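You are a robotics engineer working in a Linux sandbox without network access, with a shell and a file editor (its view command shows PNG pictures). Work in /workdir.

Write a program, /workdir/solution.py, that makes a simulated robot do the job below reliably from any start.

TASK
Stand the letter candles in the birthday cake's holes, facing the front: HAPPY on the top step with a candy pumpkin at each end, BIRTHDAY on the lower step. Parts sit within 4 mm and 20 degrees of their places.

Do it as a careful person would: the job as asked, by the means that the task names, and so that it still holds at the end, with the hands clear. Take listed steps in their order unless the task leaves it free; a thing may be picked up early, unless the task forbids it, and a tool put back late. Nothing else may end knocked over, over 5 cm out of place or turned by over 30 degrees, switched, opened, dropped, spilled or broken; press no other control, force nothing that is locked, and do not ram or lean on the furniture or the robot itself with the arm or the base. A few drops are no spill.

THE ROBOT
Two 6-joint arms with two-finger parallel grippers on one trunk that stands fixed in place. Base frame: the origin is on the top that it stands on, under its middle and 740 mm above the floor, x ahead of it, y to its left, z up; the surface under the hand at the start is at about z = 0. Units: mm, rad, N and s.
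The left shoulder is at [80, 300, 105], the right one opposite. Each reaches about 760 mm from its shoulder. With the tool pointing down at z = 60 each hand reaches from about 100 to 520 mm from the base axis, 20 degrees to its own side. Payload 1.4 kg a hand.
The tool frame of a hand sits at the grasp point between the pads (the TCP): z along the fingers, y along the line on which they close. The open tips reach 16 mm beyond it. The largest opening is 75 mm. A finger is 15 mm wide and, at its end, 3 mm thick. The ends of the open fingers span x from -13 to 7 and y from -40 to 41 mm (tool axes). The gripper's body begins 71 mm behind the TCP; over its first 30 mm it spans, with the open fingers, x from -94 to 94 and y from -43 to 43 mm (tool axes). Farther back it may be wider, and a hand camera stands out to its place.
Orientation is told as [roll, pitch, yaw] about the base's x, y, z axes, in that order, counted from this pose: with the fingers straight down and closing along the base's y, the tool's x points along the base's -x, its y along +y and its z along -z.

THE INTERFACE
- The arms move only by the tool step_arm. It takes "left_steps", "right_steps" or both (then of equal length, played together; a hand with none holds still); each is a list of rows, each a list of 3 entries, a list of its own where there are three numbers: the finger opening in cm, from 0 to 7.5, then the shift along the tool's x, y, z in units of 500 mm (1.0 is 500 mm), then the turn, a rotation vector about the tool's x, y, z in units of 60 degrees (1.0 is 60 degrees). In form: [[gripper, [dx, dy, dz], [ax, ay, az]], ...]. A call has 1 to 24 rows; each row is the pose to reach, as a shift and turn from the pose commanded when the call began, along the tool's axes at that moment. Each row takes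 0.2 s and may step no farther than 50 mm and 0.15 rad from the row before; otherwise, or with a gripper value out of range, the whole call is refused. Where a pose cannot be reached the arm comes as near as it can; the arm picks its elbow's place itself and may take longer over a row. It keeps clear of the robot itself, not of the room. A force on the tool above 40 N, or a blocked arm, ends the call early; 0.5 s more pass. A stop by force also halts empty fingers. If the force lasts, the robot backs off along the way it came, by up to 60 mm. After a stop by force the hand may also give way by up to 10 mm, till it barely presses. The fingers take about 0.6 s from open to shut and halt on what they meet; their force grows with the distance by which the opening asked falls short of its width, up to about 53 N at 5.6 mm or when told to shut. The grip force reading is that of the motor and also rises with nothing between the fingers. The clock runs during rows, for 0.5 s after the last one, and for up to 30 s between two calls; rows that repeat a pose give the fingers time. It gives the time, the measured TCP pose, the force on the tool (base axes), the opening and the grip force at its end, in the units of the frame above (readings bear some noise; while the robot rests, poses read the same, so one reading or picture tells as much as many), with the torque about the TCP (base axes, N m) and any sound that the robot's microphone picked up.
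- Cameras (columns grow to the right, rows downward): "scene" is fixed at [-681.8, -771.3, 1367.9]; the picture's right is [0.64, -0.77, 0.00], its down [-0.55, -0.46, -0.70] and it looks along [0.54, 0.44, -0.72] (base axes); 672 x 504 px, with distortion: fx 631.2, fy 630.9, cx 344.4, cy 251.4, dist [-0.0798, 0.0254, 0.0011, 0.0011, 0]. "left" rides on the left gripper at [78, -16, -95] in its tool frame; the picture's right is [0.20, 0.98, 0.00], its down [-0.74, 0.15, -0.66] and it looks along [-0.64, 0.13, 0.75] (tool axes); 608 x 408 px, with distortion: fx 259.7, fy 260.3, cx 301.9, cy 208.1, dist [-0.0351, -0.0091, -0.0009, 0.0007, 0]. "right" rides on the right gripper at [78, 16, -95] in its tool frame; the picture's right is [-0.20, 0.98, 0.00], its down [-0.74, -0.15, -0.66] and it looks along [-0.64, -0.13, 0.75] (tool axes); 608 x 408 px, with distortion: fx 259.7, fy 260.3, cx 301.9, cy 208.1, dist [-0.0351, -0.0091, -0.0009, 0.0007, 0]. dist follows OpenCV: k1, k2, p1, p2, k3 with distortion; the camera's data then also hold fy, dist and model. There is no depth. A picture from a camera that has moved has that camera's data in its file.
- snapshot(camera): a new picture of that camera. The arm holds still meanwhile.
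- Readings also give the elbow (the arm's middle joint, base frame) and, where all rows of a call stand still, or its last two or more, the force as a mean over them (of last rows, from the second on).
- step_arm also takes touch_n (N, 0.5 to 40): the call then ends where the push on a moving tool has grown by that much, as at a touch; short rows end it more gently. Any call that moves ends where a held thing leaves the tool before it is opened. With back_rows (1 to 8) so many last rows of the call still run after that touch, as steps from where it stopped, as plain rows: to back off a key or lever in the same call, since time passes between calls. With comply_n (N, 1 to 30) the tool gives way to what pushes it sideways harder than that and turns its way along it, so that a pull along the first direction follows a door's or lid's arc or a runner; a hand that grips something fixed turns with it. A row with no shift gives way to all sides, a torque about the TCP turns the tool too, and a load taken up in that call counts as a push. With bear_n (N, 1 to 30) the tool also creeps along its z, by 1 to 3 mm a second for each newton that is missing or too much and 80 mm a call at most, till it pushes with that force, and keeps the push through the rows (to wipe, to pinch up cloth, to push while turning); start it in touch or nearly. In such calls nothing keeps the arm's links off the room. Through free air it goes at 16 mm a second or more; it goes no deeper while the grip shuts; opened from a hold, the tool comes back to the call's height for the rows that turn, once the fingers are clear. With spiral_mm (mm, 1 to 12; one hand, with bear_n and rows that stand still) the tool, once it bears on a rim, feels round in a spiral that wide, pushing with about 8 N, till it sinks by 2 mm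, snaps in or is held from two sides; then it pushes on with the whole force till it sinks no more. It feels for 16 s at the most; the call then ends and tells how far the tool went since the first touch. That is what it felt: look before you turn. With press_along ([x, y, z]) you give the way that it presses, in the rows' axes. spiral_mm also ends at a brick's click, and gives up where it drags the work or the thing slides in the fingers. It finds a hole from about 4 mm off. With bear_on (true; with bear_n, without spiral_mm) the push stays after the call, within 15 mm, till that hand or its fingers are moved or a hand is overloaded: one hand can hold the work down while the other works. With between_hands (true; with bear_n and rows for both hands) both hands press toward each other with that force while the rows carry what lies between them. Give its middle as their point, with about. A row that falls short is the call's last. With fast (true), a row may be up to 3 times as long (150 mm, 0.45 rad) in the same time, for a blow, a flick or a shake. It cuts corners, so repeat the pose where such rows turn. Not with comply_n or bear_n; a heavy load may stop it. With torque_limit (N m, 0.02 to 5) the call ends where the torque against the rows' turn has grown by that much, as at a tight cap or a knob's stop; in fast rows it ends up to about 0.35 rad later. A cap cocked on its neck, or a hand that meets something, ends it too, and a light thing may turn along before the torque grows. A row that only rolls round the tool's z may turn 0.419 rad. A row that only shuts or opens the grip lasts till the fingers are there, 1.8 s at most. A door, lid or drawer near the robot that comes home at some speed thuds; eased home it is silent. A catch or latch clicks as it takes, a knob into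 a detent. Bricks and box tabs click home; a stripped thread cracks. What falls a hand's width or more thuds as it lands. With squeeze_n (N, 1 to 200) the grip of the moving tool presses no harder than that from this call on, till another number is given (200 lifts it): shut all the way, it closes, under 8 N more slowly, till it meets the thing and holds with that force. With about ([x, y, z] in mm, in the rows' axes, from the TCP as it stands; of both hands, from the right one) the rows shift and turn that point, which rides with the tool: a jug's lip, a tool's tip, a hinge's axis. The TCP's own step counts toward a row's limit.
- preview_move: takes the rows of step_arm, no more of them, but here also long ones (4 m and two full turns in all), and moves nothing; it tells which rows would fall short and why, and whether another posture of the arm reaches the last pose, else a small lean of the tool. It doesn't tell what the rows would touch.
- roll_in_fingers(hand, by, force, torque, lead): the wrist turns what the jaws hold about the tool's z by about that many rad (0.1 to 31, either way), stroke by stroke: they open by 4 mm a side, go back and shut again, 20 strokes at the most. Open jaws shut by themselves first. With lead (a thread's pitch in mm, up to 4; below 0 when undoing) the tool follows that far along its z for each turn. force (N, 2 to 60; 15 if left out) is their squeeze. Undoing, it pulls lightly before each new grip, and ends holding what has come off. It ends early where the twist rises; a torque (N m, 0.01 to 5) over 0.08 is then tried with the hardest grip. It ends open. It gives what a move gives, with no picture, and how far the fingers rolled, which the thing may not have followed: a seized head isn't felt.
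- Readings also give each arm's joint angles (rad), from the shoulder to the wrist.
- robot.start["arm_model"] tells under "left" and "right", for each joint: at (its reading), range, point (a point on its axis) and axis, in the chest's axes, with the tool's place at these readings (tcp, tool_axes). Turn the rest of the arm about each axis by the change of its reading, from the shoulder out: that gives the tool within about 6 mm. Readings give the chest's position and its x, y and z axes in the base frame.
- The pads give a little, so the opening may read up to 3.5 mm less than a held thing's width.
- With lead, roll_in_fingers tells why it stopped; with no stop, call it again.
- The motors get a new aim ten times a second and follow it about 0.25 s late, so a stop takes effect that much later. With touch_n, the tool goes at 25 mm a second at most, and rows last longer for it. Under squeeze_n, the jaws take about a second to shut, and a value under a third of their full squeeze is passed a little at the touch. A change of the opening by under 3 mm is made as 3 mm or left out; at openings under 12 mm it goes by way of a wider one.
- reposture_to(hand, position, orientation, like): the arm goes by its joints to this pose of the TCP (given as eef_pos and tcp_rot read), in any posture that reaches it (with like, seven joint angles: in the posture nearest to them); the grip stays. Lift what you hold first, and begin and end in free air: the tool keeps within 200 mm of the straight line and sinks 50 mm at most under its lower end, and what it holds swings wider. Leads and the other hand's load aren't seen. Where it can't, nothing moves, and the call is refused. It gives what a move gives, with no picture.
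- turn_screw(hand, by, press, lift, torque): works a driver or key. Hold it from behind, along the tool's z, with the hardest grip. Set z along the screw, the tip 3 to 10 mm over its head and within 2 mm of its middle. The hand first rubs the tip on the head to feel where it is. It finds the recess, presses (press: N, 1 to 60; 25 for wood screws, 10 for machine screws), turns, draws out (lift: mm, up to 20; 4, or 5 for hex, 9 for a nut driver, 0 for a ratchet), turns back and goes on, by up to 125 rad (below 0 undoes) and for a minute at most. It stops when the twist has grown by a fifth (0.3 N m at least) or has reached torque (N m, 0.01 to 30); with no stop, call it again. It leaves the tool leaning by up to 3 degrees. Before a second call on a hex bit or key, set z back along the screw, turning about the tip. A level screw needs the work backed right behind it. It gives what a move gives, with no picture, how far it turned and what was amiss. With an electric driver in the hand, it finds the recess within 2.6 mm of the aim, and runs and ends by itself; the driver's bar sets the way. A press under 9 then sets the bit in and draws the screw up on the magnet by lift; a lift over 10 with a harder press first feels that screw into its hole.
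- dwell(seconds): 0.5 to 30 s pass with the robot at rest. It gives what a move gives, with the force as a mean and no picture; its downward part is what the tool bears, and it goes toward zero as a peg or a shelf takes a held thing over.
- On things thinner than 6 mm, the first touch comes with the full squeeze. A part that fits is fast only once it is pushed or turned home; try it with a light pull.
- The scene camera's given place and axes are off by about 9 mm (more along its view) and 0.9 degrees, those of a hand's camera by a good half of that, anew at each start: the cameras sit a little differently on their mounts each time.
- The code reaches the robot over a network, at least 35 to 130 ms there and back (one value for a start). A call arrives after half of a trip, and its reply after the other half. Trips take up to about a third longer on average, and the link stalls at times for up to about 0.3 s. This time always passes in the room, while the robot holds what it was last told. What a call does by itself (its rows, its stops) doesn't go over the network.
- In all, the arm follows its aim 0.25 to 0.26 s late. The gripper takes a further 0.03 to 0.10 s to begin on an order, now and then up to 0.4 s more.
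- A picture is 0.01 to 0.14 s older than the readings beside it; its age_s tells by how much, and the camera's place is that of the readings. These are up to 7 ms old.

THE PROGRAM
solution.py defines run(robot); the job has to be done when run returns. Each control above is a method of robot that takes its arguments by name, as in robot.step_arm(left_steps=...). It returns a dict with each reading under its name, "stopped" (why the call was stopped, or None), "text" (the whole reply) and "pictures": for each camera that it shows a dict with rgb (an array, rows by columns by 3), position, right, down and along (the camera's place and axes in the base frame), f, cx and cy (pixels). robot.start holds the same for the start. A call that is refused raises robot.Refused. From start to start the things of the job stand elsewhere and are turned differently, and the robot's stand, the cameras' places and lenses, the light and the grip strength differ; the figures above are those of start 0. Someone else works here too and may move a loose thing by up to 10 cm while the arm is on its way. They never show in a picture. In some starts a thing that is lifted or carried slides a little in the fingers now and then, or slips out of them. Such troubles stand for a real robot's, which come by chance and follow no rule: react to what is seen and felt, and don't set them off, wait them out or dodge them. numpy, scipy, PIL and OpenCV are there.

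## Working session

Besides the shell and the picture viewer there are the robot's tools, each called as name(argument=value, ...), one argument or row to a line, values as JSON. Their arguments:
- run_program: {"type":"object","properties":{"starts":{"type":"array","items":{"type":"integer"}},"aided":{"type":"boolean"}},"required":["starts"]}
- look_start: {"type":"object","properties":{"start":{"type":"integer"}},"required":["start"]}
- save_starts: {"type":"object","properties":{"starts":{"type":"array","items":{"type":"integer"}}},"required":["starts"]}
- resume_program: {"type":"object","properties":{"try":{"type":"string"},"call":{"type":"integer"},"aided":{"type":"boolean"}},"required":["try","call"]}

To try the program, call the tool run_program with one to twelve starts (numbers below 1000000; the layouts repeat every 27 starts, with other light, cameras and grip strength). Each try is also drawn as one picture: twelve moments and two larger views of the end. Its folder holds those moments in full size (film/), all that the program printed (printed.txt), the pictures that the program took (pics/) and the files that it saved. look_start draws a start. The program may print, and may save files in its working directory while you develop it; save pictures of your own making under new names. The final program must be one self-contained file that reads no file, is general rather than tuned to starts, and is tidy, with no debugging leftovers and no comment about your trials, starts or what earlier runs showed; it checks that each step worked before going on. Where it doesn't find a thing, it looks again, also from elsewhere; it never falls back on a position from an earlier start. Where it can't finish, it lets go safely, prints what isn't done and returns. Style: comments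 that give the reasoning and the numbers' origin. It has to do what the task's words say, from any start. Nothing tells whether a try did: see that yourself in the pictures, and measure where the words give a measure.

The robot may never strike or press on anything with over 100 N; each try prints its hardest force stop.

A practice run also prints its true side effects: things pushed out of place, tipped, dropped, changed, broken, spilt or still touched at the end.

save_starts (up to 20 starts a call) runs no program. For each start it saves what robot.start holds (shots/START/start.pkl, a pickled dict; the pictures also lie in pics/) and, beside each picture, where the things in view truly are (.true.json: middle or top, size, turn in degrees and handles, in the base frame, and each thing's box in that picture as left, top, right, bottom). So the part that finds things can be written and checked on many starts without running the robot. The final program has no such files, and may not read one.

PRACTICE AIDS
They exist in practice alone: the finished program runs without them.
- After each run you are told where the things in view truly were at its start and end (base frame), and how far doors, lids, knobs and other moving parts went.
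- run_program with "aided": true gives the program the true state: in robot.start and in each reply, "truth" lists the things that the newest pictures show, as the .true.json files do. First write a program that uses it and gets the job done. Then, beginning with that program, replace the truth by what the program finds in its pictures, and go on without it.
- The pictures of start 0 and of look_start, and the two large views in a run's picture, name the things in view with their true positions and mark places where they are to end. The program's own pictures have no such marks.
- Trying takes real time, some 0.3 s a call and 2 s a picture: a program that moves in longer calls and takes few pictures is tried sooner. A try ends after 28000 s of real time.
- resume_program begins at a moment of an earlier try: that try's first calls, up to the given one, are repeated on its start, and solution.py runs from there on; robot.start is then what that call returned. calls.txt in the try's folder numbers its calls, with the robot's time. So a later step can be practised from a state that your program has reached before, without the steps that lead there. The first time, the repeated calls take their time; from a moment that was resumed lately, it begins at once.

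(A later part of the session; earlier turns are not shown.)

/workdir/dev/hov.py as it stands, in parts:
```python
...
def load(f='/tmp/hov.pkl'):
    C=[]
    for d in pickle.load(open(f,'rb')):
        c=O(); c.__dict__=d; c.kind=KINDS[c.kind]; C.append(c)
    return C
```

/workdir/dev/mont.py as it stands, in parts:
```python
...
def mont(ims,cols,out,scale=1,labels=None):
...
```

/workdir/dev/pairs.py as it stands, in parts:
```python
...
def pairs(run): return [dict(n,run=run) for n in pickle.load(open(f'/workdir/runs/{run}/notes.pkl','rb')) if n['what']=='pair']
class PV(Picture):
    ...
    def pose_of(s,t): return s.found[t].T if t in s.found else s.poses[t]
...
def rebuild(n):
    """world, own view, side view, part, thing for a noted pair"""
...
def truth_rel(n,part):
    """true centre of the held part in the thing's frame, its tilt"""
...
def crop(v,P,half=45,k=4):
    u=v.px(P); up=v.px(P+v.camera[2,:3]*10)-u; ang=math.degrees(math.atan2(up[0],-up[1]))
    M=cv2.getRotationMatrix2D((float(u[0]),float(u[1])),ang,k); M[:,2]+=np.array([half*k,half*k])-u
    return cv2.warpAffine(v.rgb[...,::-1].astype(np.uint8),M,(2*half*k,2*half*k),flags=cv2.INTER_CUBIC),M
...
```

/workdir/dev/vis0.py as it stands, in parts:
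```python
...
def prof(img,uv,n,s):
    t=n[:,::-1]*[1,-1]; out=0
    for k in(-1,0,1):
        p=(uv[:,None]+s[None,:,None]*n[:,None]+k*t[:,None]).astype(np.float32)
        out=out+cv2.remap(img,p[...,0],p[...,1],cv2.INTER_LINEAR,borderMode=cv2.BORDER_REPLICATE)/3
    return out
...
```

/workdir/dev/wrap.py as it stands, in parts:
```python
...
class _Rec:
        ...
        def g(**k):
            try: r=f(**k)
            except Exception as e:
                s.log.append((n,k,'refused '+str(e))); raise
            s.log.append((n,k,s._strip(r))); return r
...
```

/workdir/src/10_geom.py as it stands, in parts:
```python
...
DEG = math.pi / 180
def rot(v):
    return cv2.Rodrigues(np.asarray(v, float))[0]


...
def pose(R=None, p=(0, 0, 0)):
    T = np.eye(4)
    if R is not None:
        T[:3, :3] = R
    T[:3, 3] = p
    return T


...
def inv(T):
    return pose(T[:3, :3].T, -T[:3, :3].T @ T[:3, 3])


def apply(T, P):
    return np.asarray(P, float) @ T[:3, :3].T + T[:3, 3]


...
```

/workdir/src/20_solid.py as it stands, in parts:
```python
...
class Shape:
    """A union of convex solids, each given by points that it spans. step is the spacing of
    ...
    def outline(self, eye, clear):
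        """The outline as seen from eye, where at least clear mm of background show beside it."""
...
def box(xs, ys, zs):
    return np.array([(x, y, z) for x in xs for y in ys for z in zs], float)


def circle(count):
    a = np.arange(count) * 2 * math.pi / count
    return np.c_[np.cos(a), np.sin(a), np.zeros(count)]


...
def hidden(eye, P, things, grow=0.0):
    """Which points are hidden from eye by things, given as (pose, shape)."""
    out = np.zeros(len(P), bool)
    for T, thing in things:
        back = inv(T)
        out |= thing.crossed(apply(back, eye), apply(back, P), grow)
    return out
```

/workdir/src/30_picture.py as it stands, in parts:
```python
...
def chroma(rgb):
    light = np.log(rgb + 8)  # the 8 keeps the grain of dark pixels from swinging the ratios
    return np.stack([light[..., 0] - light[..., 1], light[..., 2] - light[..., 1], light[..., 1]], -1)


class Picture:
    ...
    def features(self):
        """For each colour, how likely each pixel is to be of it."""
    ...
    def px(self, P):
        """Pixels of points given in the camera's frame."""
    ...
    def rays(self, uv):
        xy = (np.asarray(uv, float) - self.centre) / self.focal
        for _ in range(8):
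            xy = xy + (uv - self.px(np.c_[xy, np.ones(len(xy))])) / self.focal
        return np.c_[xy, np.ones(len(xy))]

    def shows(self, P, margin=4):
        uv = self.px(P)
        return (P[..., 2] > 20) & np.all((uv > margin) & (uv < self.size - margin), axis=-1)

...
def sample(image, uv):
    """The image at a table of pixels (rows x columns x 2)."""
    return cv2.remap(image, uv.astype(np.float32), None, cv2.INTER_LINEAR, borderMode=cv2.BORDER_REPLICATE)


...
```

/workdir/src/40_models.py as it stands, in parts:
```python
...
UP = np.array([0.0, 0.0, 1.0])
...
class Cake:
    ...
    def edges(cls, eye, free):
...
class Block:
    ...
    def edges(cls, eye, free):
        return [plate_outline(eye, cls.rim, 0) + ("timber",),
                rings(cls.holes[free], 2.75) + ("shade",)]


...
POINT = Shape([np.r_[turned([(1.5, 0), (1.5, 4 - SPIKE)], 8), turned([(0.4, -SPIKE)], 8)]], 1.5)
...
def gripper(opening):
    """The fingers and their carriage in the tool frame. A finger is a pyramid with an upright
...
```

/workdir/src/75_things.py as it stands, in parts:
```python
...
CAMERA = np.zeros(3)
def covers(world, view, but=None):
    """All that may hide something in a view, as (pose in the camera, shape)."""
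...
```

View /workdir/view/a.png

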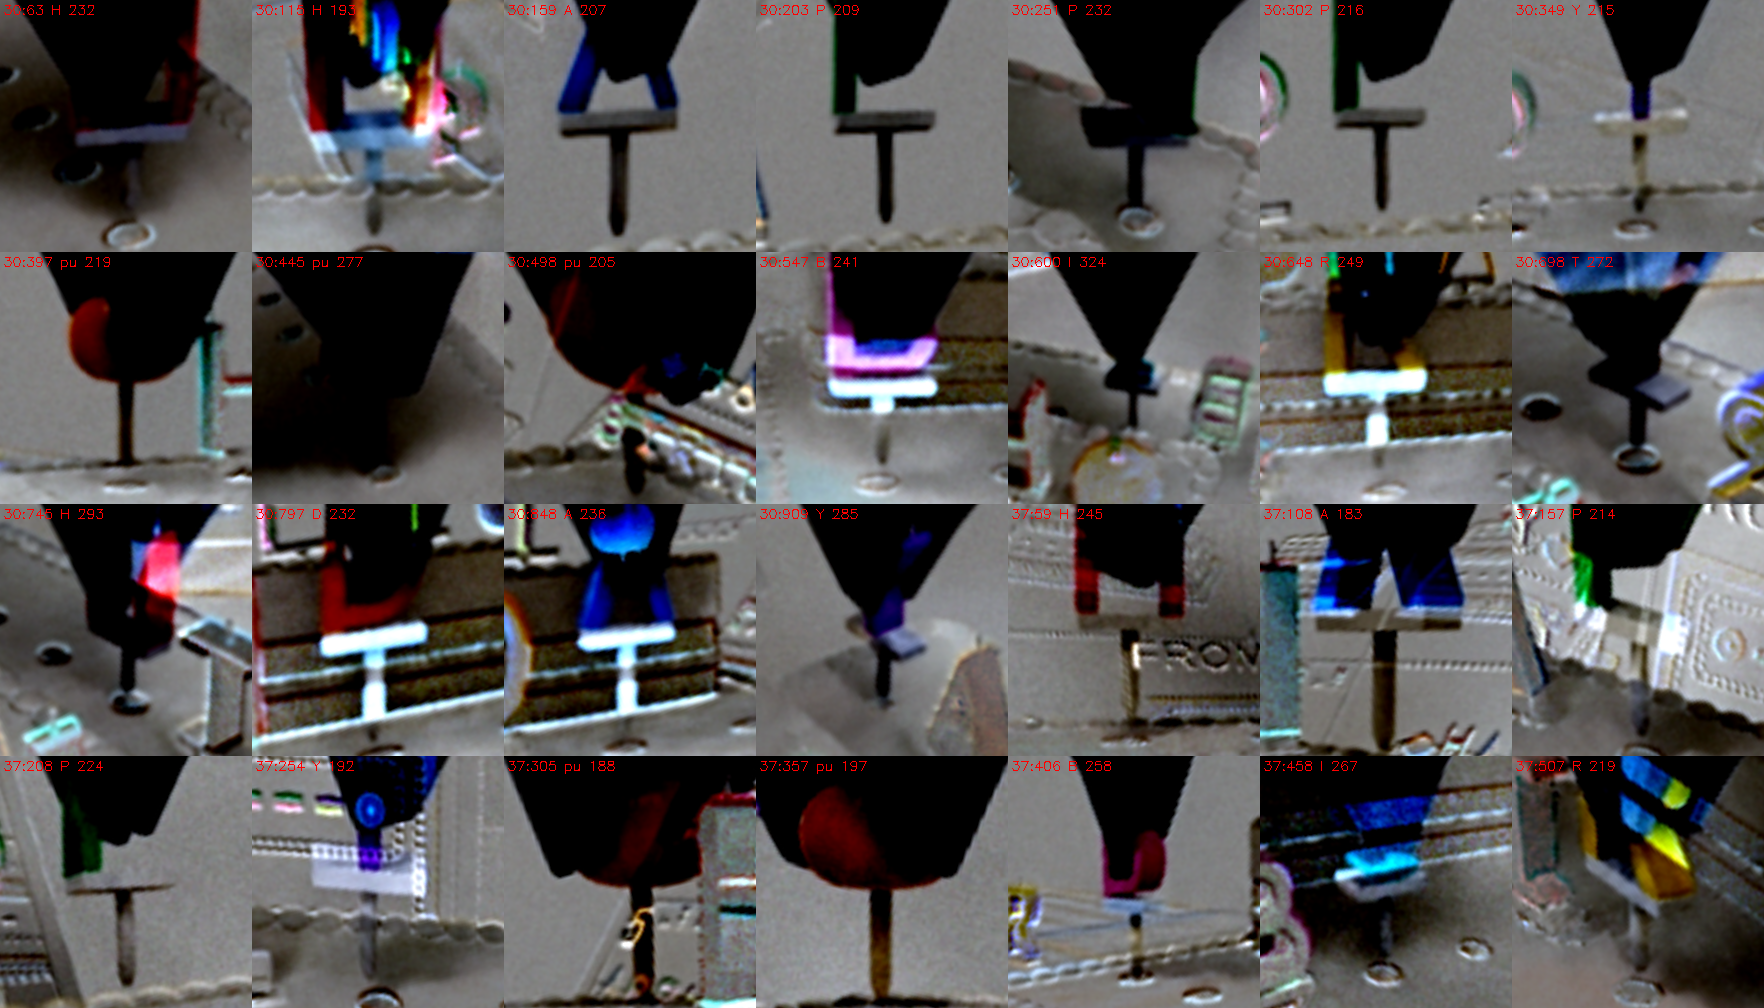

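```bash
cd /workdir/dev; export OMP_NUM_THREADS=1; cat > ps.py <<'E'
from pairs import *
FOOTF=Shape([box((-11,11),(-4.5,4.5),(0,4))],1.5)
OPT=dict(c=0.02,inner=True,pen=0.2,win=3,chroma=2.0,sig=0.7)
def grain(view):
    c=chroma(cv2.GaussianBlur(view.rgb,(0,0),OPT['sig']))*np.float32((OPT['chroma'],OPT['chroma'],1))
    gy,gx=np.gradient(c,axis=(0,1))
    xx,yy,xy=(gx*gx).sum(-1),(gy*gy).sum(-1),(gx*gy).sum(-1)
    N=ndimage.maximum_filter(xx+yy,OPT['win'])+OPT['c']**2
    return np.dstack([(xx-yy)/N,2*xy/N]).astype(np.float32)
def groups_of(view,kind,T,others):
    eye=inv(T)[:3,3]; pieces=kind.pieces[:1]+[(POINT,None)]+[(FOOTF,None)]*(kind is not Pumpkin); out=[]
    for shape,colour in pieces:
        if shape is FOOTF and OPT['inner']:
            P,along,f1,f2=shape.edges.transpose(1,0,2); keep=(np.sum((eye-P)*f1,1)>0)|(np.sum((eye-P)*f2,1)>0); g=(P[keep],along[keep],(f1+f2)[keep])
        else: g=shape.outline(eye,1.5*np.linalg.norm(eye)/view.focal[0])
        P=apply(T,g[0]); own=[(T,o) for o,_ in pieces if o is not shape]
        keep=~hidden(CAMERA,P,others,0.3)&~hidden(CAMERA,P,own,-0.1)&view.shows(P)
        P,along,out_=[x[keep] for x in g]
        uv=view.px(apply(T,P)); t=view.px(apply(T,P+0.1*along))-uv; n=t[:,::-1]*(1,-1); n/=np.linalg.norm(n,axis=1,keepdims=True)+1e-9
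        n*=np.sign(np.sum(n*(view.px(apply(T,P+0.1*out_))-uv),1))[:,None]
        wgt=np.minimum(np.linalg.norm(t,axis=1)*10*(5/1.5 if kind is Pumpkin and colour else 1),1.5)
        out.append((uv,n,colour,wgt))
    return out
TH=np.arange(-30,30.1,1.5)*DEG
def scores(view,kind,T0,centre,axis,others,R=7):
    G=grain(view); f=view.features[kind.pieces[0][1]]; gy,gx=np.gradient(f); C=np.dstack([gx,gy]).astype(np.float32)*-2.5
    s=np.arange(-R,R+.01,0.5); sh=np.stack(np.meshgrid(s,s),-1).reshape(-1,2); out=[]; cnt=[]
    for th in TH:
        T=T0@pose(p=centre)@pose(rot(axis*th))@pose(p=-centre); tot=np.zeros(len(sh)); k=0
        for uv,n,colour,wgt in groups_of(view,kind,T,others):
            if not len(uv): continue
            v=sample(C if colour else G,uv[:,None]+sh)
            d=n if colour else np.c_[n[:,0]**2-n[:,1]**2,2*n[:,0]*n[:,1]]
            tot+=wgt@(np.einsum('nsk,nk->ns',v,d)-OPT['pen']); k+=wgt.sum()
        out.append(tot); cnt.append(k)
    return np.array(out),sh,np.array(cnt)
def case(n,which='side'):
    w,own,side,part,th=rebuild(n); kind=part.kind
    X=inv(own.pose_of(th))@inv(own.arm.mount)@part.local
    v=side if which=='side' else own; T0=v.pose_of(th)@X; tool=T0@inv(part.local)
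    v.other_arm=[]; held=v.arm.held; v.arm.held=None
    others=covers(w,v,part)+[(tool,gripper(round(kind.thickness)))]
    back=inv(part.local); S,sh,cnt=scores(v,kind,T0,apply(back,(0,0,10)),back[:3,1],others)
    return w,v,part,th,X,T0,others,S,sh,cnt
def allpairs(): return [n for s in (30,34,31,39,37,28) for n in pairs(f'015_start{s}')]
if __name__=='__main__':
    ims=[];lab=[]
    for a in sys.argv[2:]:
        run,sl=a.split(':',1)
        for n in eval(f'pairs(run)[{sl}]'):
            w,v,part,th,X,T0,others,S,sh,cnt=case(n,sys.argv[1])
            k,j=np.unravel_index(S.argmax(),S.shape); prof=S.max(1); far=prof[np.abs(TH-TH[k])>7*DEG].max()
            back=inv(part.local); c=apply(back,(0,0,10)); T=T0@pose(p=c)@pose(rot(back[:3,1]*TH[k]))@pose(p=-c)
            im,M=crop(v,apply(T0,[0,0,2]),*((42,3) if sys.argv[1]=='side' else (63,2)))
            for uv,nn,col,_ in groups_of(v,part.kind,T,others):
                for u in (uv+sh[j])@M[:,:2].T+M[:,2]: cv2.circle(im,tuple(np.round(u).astype(int)),1,(255,255,0) if col else (0,0,255),-1)
            ims.append(im); lab.append(f"{v.call} {TH[k]/DEG:.0f} {sh[j][0]},{sh[j][1]} {prof[k]:.0f}/{far:.0f}/{cnt[k]:.0f}")
    mont(ims,7,'/workdir/view/a.png',1,lab)
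E
time python ps.py side 015_start30:0::3 015_start37:0:30:3
```

```text
real	0m24.258s
user	0m23.426s
sys	0m0.528s
```

View /workdir/view/a.png

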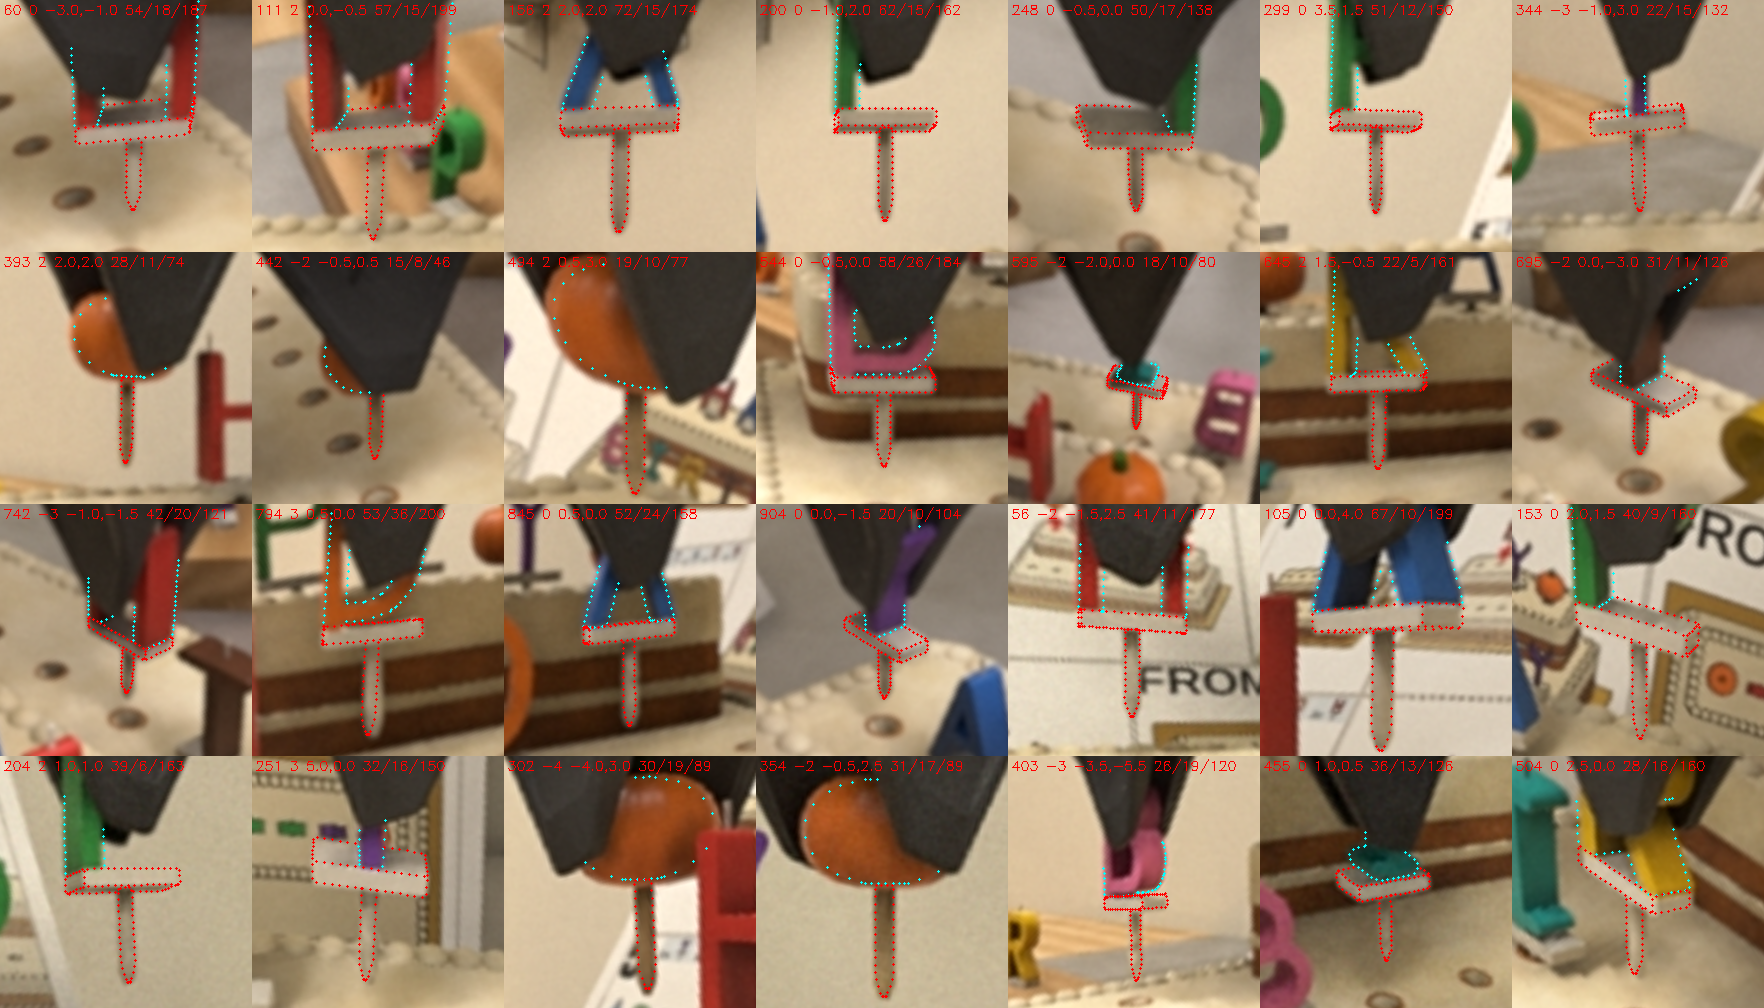

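```bash
cd /workdir/dev; export OMP_NUM_THREADS=1; cat > ps2.py <<'E'
from ps import *
rows=[]
for n in allpairs()[int(sys.argv[1])::2]:
    w,v,part,th,X,T0,others,S,sh,cnt=case(n)
    tr=truth_rel(n,part)
    k,j=np.unravel_index(S.argmax(),S.shape); prof=S.max(1); far=prof[np.abs(TH-TH[k])>7*DEG].max()
    back=inv(part.local); c=apply(back,(0,0,10)); T=T0@pose(p=c)@pose(rot(back[:3,1]*TH[k]))@pose(p=-c)
    cz=[0,0,3 if part.kind is Pumpkin else 9]; P=apply(T,cz); P2=v.rays([v.px(P)+sh[j]])[0]; P2*=np.linalg.norm(P)/np.linalg.norm(P2)
    B=inv(v.pose_of(th)); est=apply(B,P2); pri=apply(X,cz); ray=est-B[:3,3]; dist=np.linalg.norm(ray); ray/=dist
    h=np.cross(ray,UP); h/=np.linalg.norm(h); u=np.cross(h,ray); M=np.array([h,u,ray])
    rows.append(dict(run=n['run'][-2:],call=v.call,kind=n['kind'],th=TH[k]/DEG,best=prof[k],far=far,cnt=cnt[k],dist=dist,elev=-math.degrees(math.asin(ray[2])),
       own=n['own']['fit'] is not None,side=n['side']['fit'] is not None,e=None if tr is None else M@(est-tr[0]),p=None if tr is None else M@(pri-tr[0]),pz=None if tr is None else pri-tr[0],
       sown=None if n['own']['fit'] is None else np.sqrt(np.diag(n['own']['fit'][1])[:3])))
pickle.dump(rows,open(f'/tmp/ps2_{sys.argv[1]}.pkl','wb'))
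E
(python ps2.py 0 & python ps2.py 1; wait); python - <<'E'
import pickle,numpy as np
np.set_printoptions(precision=1,suppress=True,linewidth=200)
R=sum([pickle.load(open(f'/tmp/ps2_{k}.pkl','rb')) for k in (0,1)],[]); R.sort(key=lambda r:(r['run'],r['call']))
print(len(R),'own found',np.mean([r['own'] for r in R]),'side found',np.mean([r['side'] for r in R]))
G=[r for r in R if r['e'] is not None]
for name,sel in (('side ok',lambda r:r['side']),('side blind',lambda r:not r['side'])):
    E=np.array([r['e'] for r in G if sel(r)]); print(name,len(E),'est mean',E.mean(0),'sd',E.std(0),'max',abs(E).max(0))
for name,sel in (('own ok',lambda r:r['own']),('own blind',lambda r:not r['own'])):
    E=np.array([r['pz'] for r in G if sel(r)]); print(name,len(E),'prior(cake axes) mean',E.mean(0),'sd',E.std(0),'max',abs(E).max(0))
print('theta',np.percentile([r['th'] for r in R],[0,2,16,50,84,98,100]))
for r in R:
    if abs(r['th'])>4.6 or r['best']-r['far']<5 or (r['e'] is not None and r['side'] and abs(r['e'][:2]).max()>2.0) or (r['pz'] is not None and abs(r['pz']).max()>3.5):
        print(r['run'],r['call'],r['kind'][:2],f"th{r['th']:.0f} {r['best']:.0f}/{r['far']:.0f}/{r['cnt']:.0f} d{r['dist']:.0f} el{r['elev']:.0f}",int(r['own']),int(r['side']),r['e'],r['pz'])
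E
```

```text
219 own found 0.9041095890410958 side found 0.9908675799086758
side ok 217 est mean [ 0.1  0.3 -0.2] sd [0.8 0.8 1.1] max [2.3 5.  3.2]
side blind 2 est mean [-0.6  0.3 -0.4] sd [0.6 0.5 0.1] max [1.3 0.8 0.5]
own ok 198 prior(cake axes) mean [-0.1  0.2 -0.1] sd [1.4 0.8 1.5] max [4.4 2.6 6.6]
own blind 21 prior(cake axes) mean [ 1.4 -0.7  0.9] sd [1.1 0.6 1.4] max [3.1 2.2 3. ]
theta [-6.  -4.5 -1.5  0.   1.5  6.   9. ]
30 397 pu th2 23/7/74 d219 el2 1 1 [-0.3  2.1  0.7] [-0.2  0.9  0.5]
30 445 pu th-2 9/4/43 d276 el29 1 1 [-0.2 -0.  -0.4] [-0.5  0.5 -0.5]
30 448 pu th0 3/2/30 d282 el31 1 1 [-0.3  0.7 -0.6] [-1.1 -0.1 -0.4]
30 603 I th-2 13/9/73 d324 el39 0 1 [ 1.4  0.6 -0.6] [-0.6 -0.5  1.4]
31 300 Y th0 7/-4/118 d231 el15 1 1 [ 1.2 -0.  -2.5] [-3.9  1.  -2.9]
31 303 Y th-2 11/-4/118 d234 el17 1 1 [ 0.8  0.5 -2.7] [-3.9  1.1 -2.5]
31 307 Y th-2 10/0/109 d236 el19 1 1 [ 0.8  0.3 -2.4] [-3.7  1.  -2.7]
31 411 pu th2 11/10/36 d305 el35 1 1 [-2.  -0.9 -0.3] [-0.5 -0.2  1. ]
31 415 pu th4 6/4/12 d309 el36 1 1 [-1.7 -2.3 -0.6] [-0.   0.3  0.5]
31 420 pu th7 3/3/6 d313 el37 1 1 [ 1.3 -5.  -0.3] [-0.7 -0.2  0.9]
31 467 pu th0 14/10/69 d253 el16 1 1 [-0.1  0.8  0.3] [ 1.   0.8 -0.3]
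31 470 pu th6 14/9/60 d257 el18 1 1 [0.4 0.3 1.4] [ 1.7  0.7 -0.1]
31 473 pu th4 10/7/50 d260 el19 1 1 [0.6 0.1 1.5] [ 1.4  0.1 -0.5]
31 520 B th-2 52/23/159 d237 el18 1 1 [ 1.  -0.4 -1.9] [-4.4  0.5 -2. ]
31 573 I th7 14/12/82 d330 el36 0 1 [ 0.3 -0.2 -1.3] [2.5 0.2 1.3]
31 576 I th6 15/11/63 d334 el37 0 1 [ 0.8  0.1 -0.7] [ 1.8 -0.1  0.8]
31 623 R th-4 13/12/114 d250 el44 1 1 [-0.5  0.  -0.2] [-1.7  1.2 -1.8]
31 626 R th6 11/11/116 d255 el46 1 1 [ 1.6 -0.7  0.1] [-1.1  1.4 -1.6]
31 629 R th3 8/5/105 d260 el46 1 1 [1.  0.1 0.3] [-1.7  0.7 -1.4]
31 675 T th-3 10/7/89 d275 el48 0 1 [ 0.6  0.2 -2.4] [2.2 0.3 2.4]
31 679 T th-3 7/4/84 d281 el49 0 1 [ 0.3  0.2 -1.9] [ 1.6 -0.3  2.3]
31 685 T th4 7/7/77 d287 el50 0 1 [ 0.2  0.2 -1.2] [ 0.9 -0.8  2.2]
31 741 H th-2 18/13/107 d307 el37 0 1 [ 0.1  1.2 -2.4] [ 3.1 -0.5  3. ]
31 747 H th9 9/8/77 d311 el38 0 1 [ 1.3  0.5 -1.7] [ 2.9 -0.5  2.7]
31 798 D th0 8/6/69 d324 el36 1 1 [ 0.4  1.6 -1. ] [-2.1  1.  -0.7]
34 400 pu th0 9/4/53 d261 el18 1 1 [ 0.2  2.9 -0.3] [-2.2  0.2  1.7]
34 502 I th-2 29/17/129 d273 el-1 1 1 [ 0.9 -0.   1. ] [-0.2  0.8  4.8]
34 505 I th0 27/11/130 d273 el1 1 1 [ 1.1 -0.3  0.2] [0.6 0.7 5.1]
34 508 I th-2 23/7/121 d273 el2 1 1 [ 0.9  0.1 -0.1] [0.3 0.  4.8]
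34 558 R th6 8/4/99 d300 el38 1 1 [ 2.3  1.1 -1.1] [-1.2  0.6  1.1]
34 561 R th3 8/6/66 d302 el39 1 1 [ 1.4  1.  -1.6] [-1.1  1.1  1.5]
34 713 D th-4 11/7/107 d276 el42 1 1 [-1.  -0.  -0.1] [-2.2  1.  -0.9]
34 716 D th-6 10/4/99 d282 el43 1 1 [-1.5  1.2 -0.2] [-2.3  0.6 -0.3]
34 763 A th6 13/9/76 d299 el37 1 1 [ 2.3  1.7 -1. ] [-0.3  1.   0.2]
37 403 B th-3 26/19/120 d258 el3 1 1 [ 0.   0.  -1.3] [ 0.5 -0.3  6.2]
37 406 B th-4 32/18/122 d256 el5 1 1 [-0.   0.5 -2.2] [ 0.9 -0.4  6.4]
37 409 B th-6 24/16/114 d257 el6 1 1 [ 0.   1.  -2.5] [ 1.  -0.1  6.6]
39 298 pu th-3 23/19/75 d302 el12 1 1 [-0.4  1.7 -2.1] [ 1.2 -0.8  1.4]
39 301 pu th-2 16/13/69 d304 el13 1 1 [-0.4  1.7 -1.5] [ 0.7 -1.   1.2]
39 304 pu th-2 12/9/61 d306 el15 1 1 [-0.1  1.6 -2.2] [ 1.3 -1.4  1. ]
```

```bash
cd /workdir/dev; export OMP_NUM_THREADS=1; python ps.py own 015_start31:0::3 015_start34:21:51:3; cp ../view/a.png ../view/b.png;  python ps.py side 015_start31:0::3 015_start34:21:51:3
```

```text
(no output)
```

View /workdir/view/b.png

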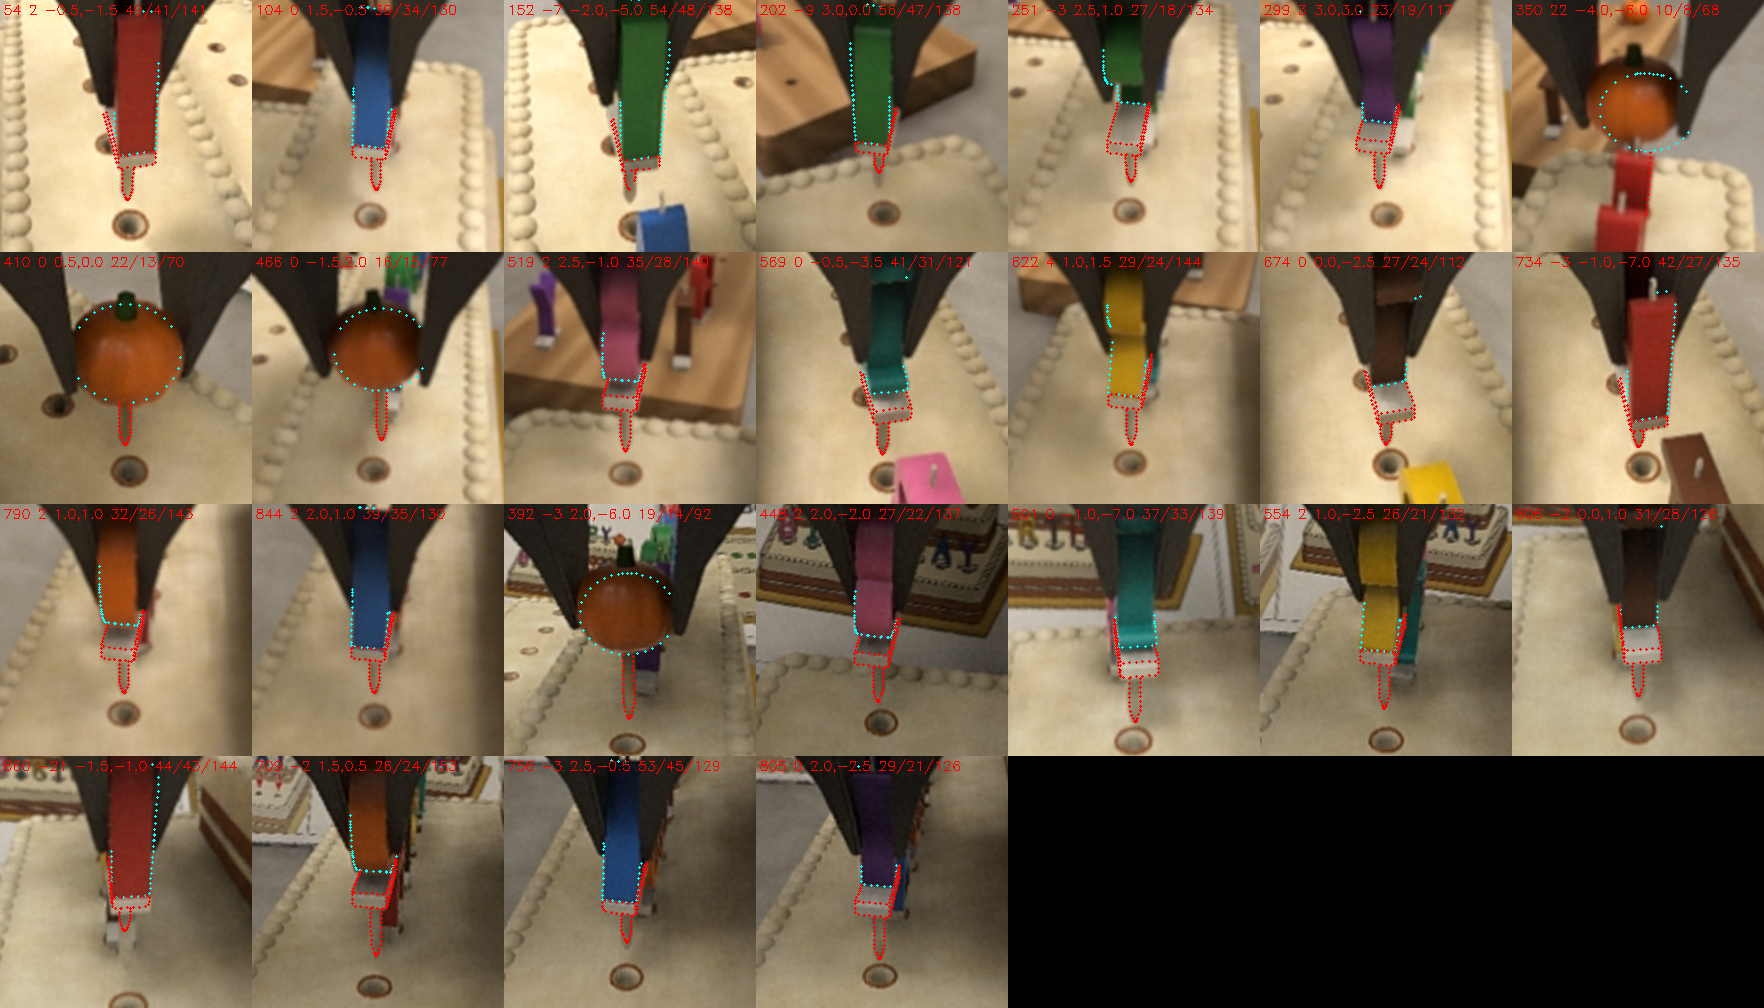

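View /workdir/view/a.png

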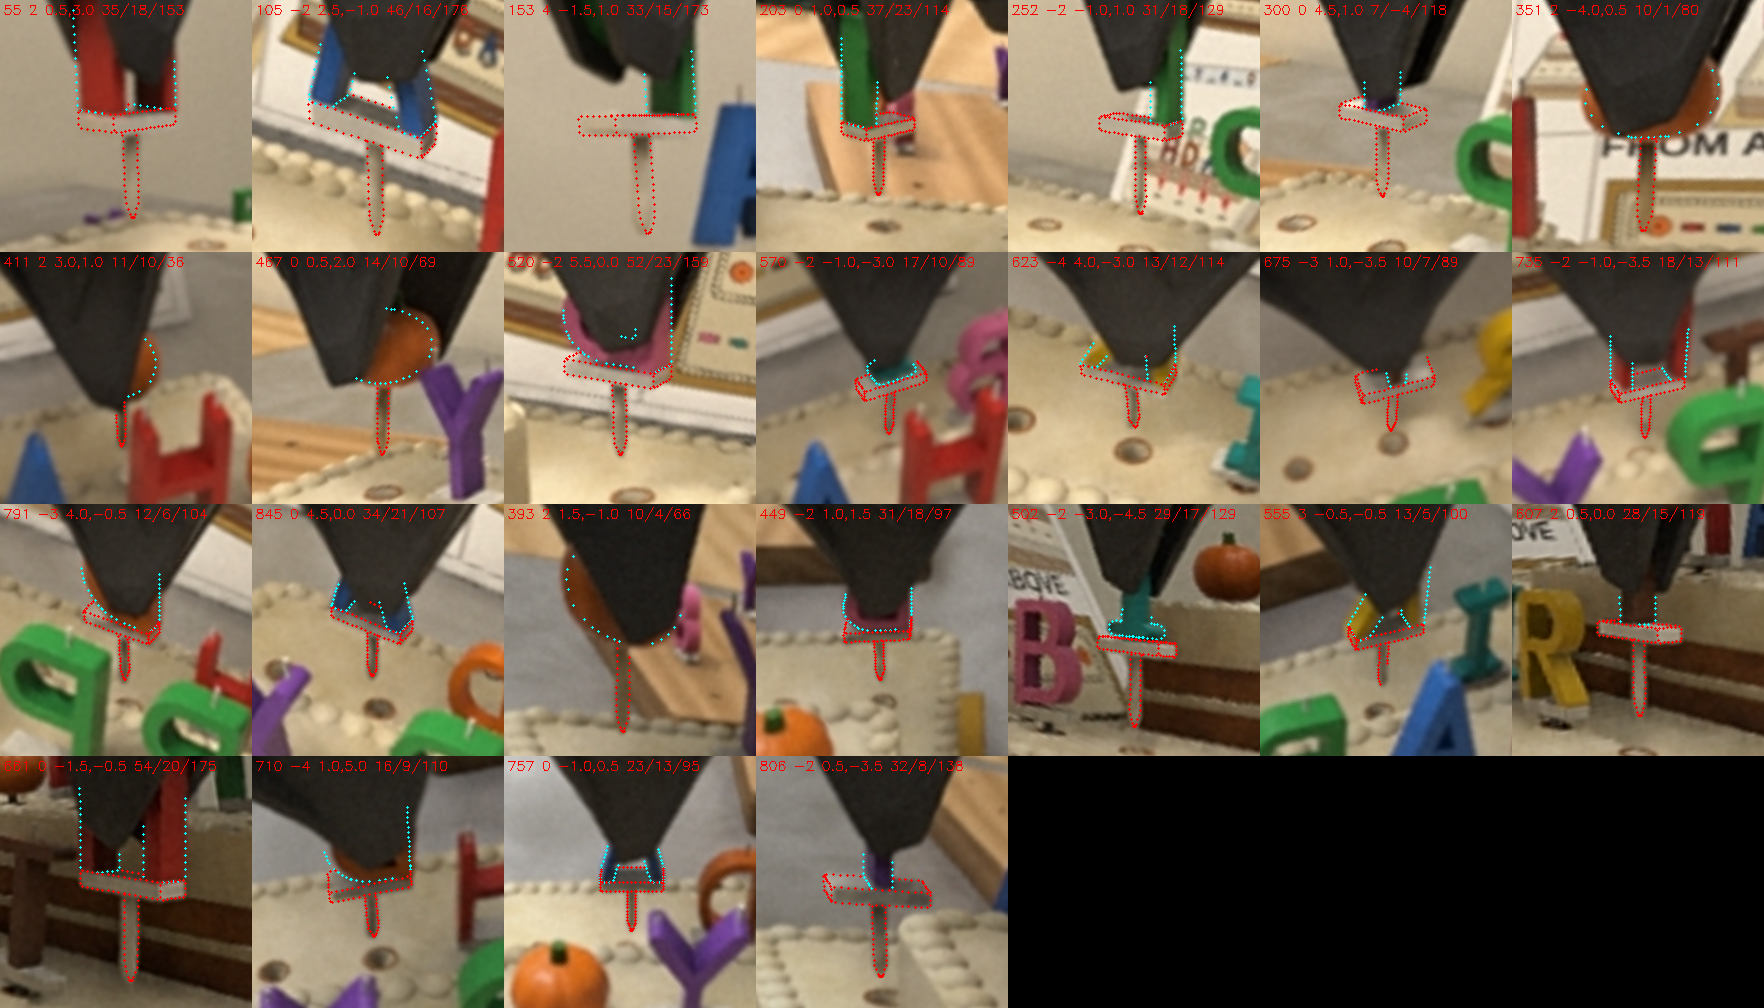

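```bash
cd /workdir/dev; export OMP_NUM_THREADS=1; cat > pk.py <<'E'
from ps import *
ims=[]
for n in allpairs()[::3]:
    w,own,side,part,th=rebuild(n)
    if w.cake not in side.found: continue
    for p in w.parts:
        if p.kind is Pumpkin and p.on is w.cake:
            T=side.pose_of(w.cake); c=p.local[:3,3]; eye=inv(T)[:3,3]; d=eye-(c+[0,0,11]); far=np.linalg.norm(d); el=math.degrees(math.asin(d[2]/far))
            P=apply(T,c+[0,0,11])
            if abs(el)<9 and far<260 and side.shows(P,25):
                h=np.cross(UP,d); h/=np.linalg.norm(h); r,z=np.meshgrid(np.arange(-20,20,.125),np.arange(33,-7,-.125))
                ims.append(sample(side.rgb,side.px(apply(T,c+r[...,None]*h+z[...,None]*UP)))[...,::-1].astype(np.uint8).copy())
prof=[(6.5,0.3),(9.5,1.8),(11.8,4.5),(13,8),(13.2,11),(12.8,14.5),(11.3,18),(8.8,20.6),(5,22)]
for im in ims:
    for r,z in prof:
        for s in(-1,1): cv2.circle(im,(int((s*r+20)*8),int((33-z)*8)),2,(255,0,0),-1)
    for a in np.linspace(-1.25,1.25,9): cv2.circle(im,(int((13*math.cos(a)+20)*8),int((33-10.5-10.5*math.sin(a))*8)),2,(0,255,0),-1)
print(len(ims)); mont(ims[:10],5,'/workdir/view/a.png')
E
python pk.py
```

```text
1
```

```bash
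cd /workdir/dev; export OMP_NUM_THREADS=1; sed -i 's/abs(el)<9 and far<260/abs(el)<16 and far<330/; s/mont(ims\[:10\],5/mont(ims[:8],4/' pk.py; python pk.py
```

```text
7
```

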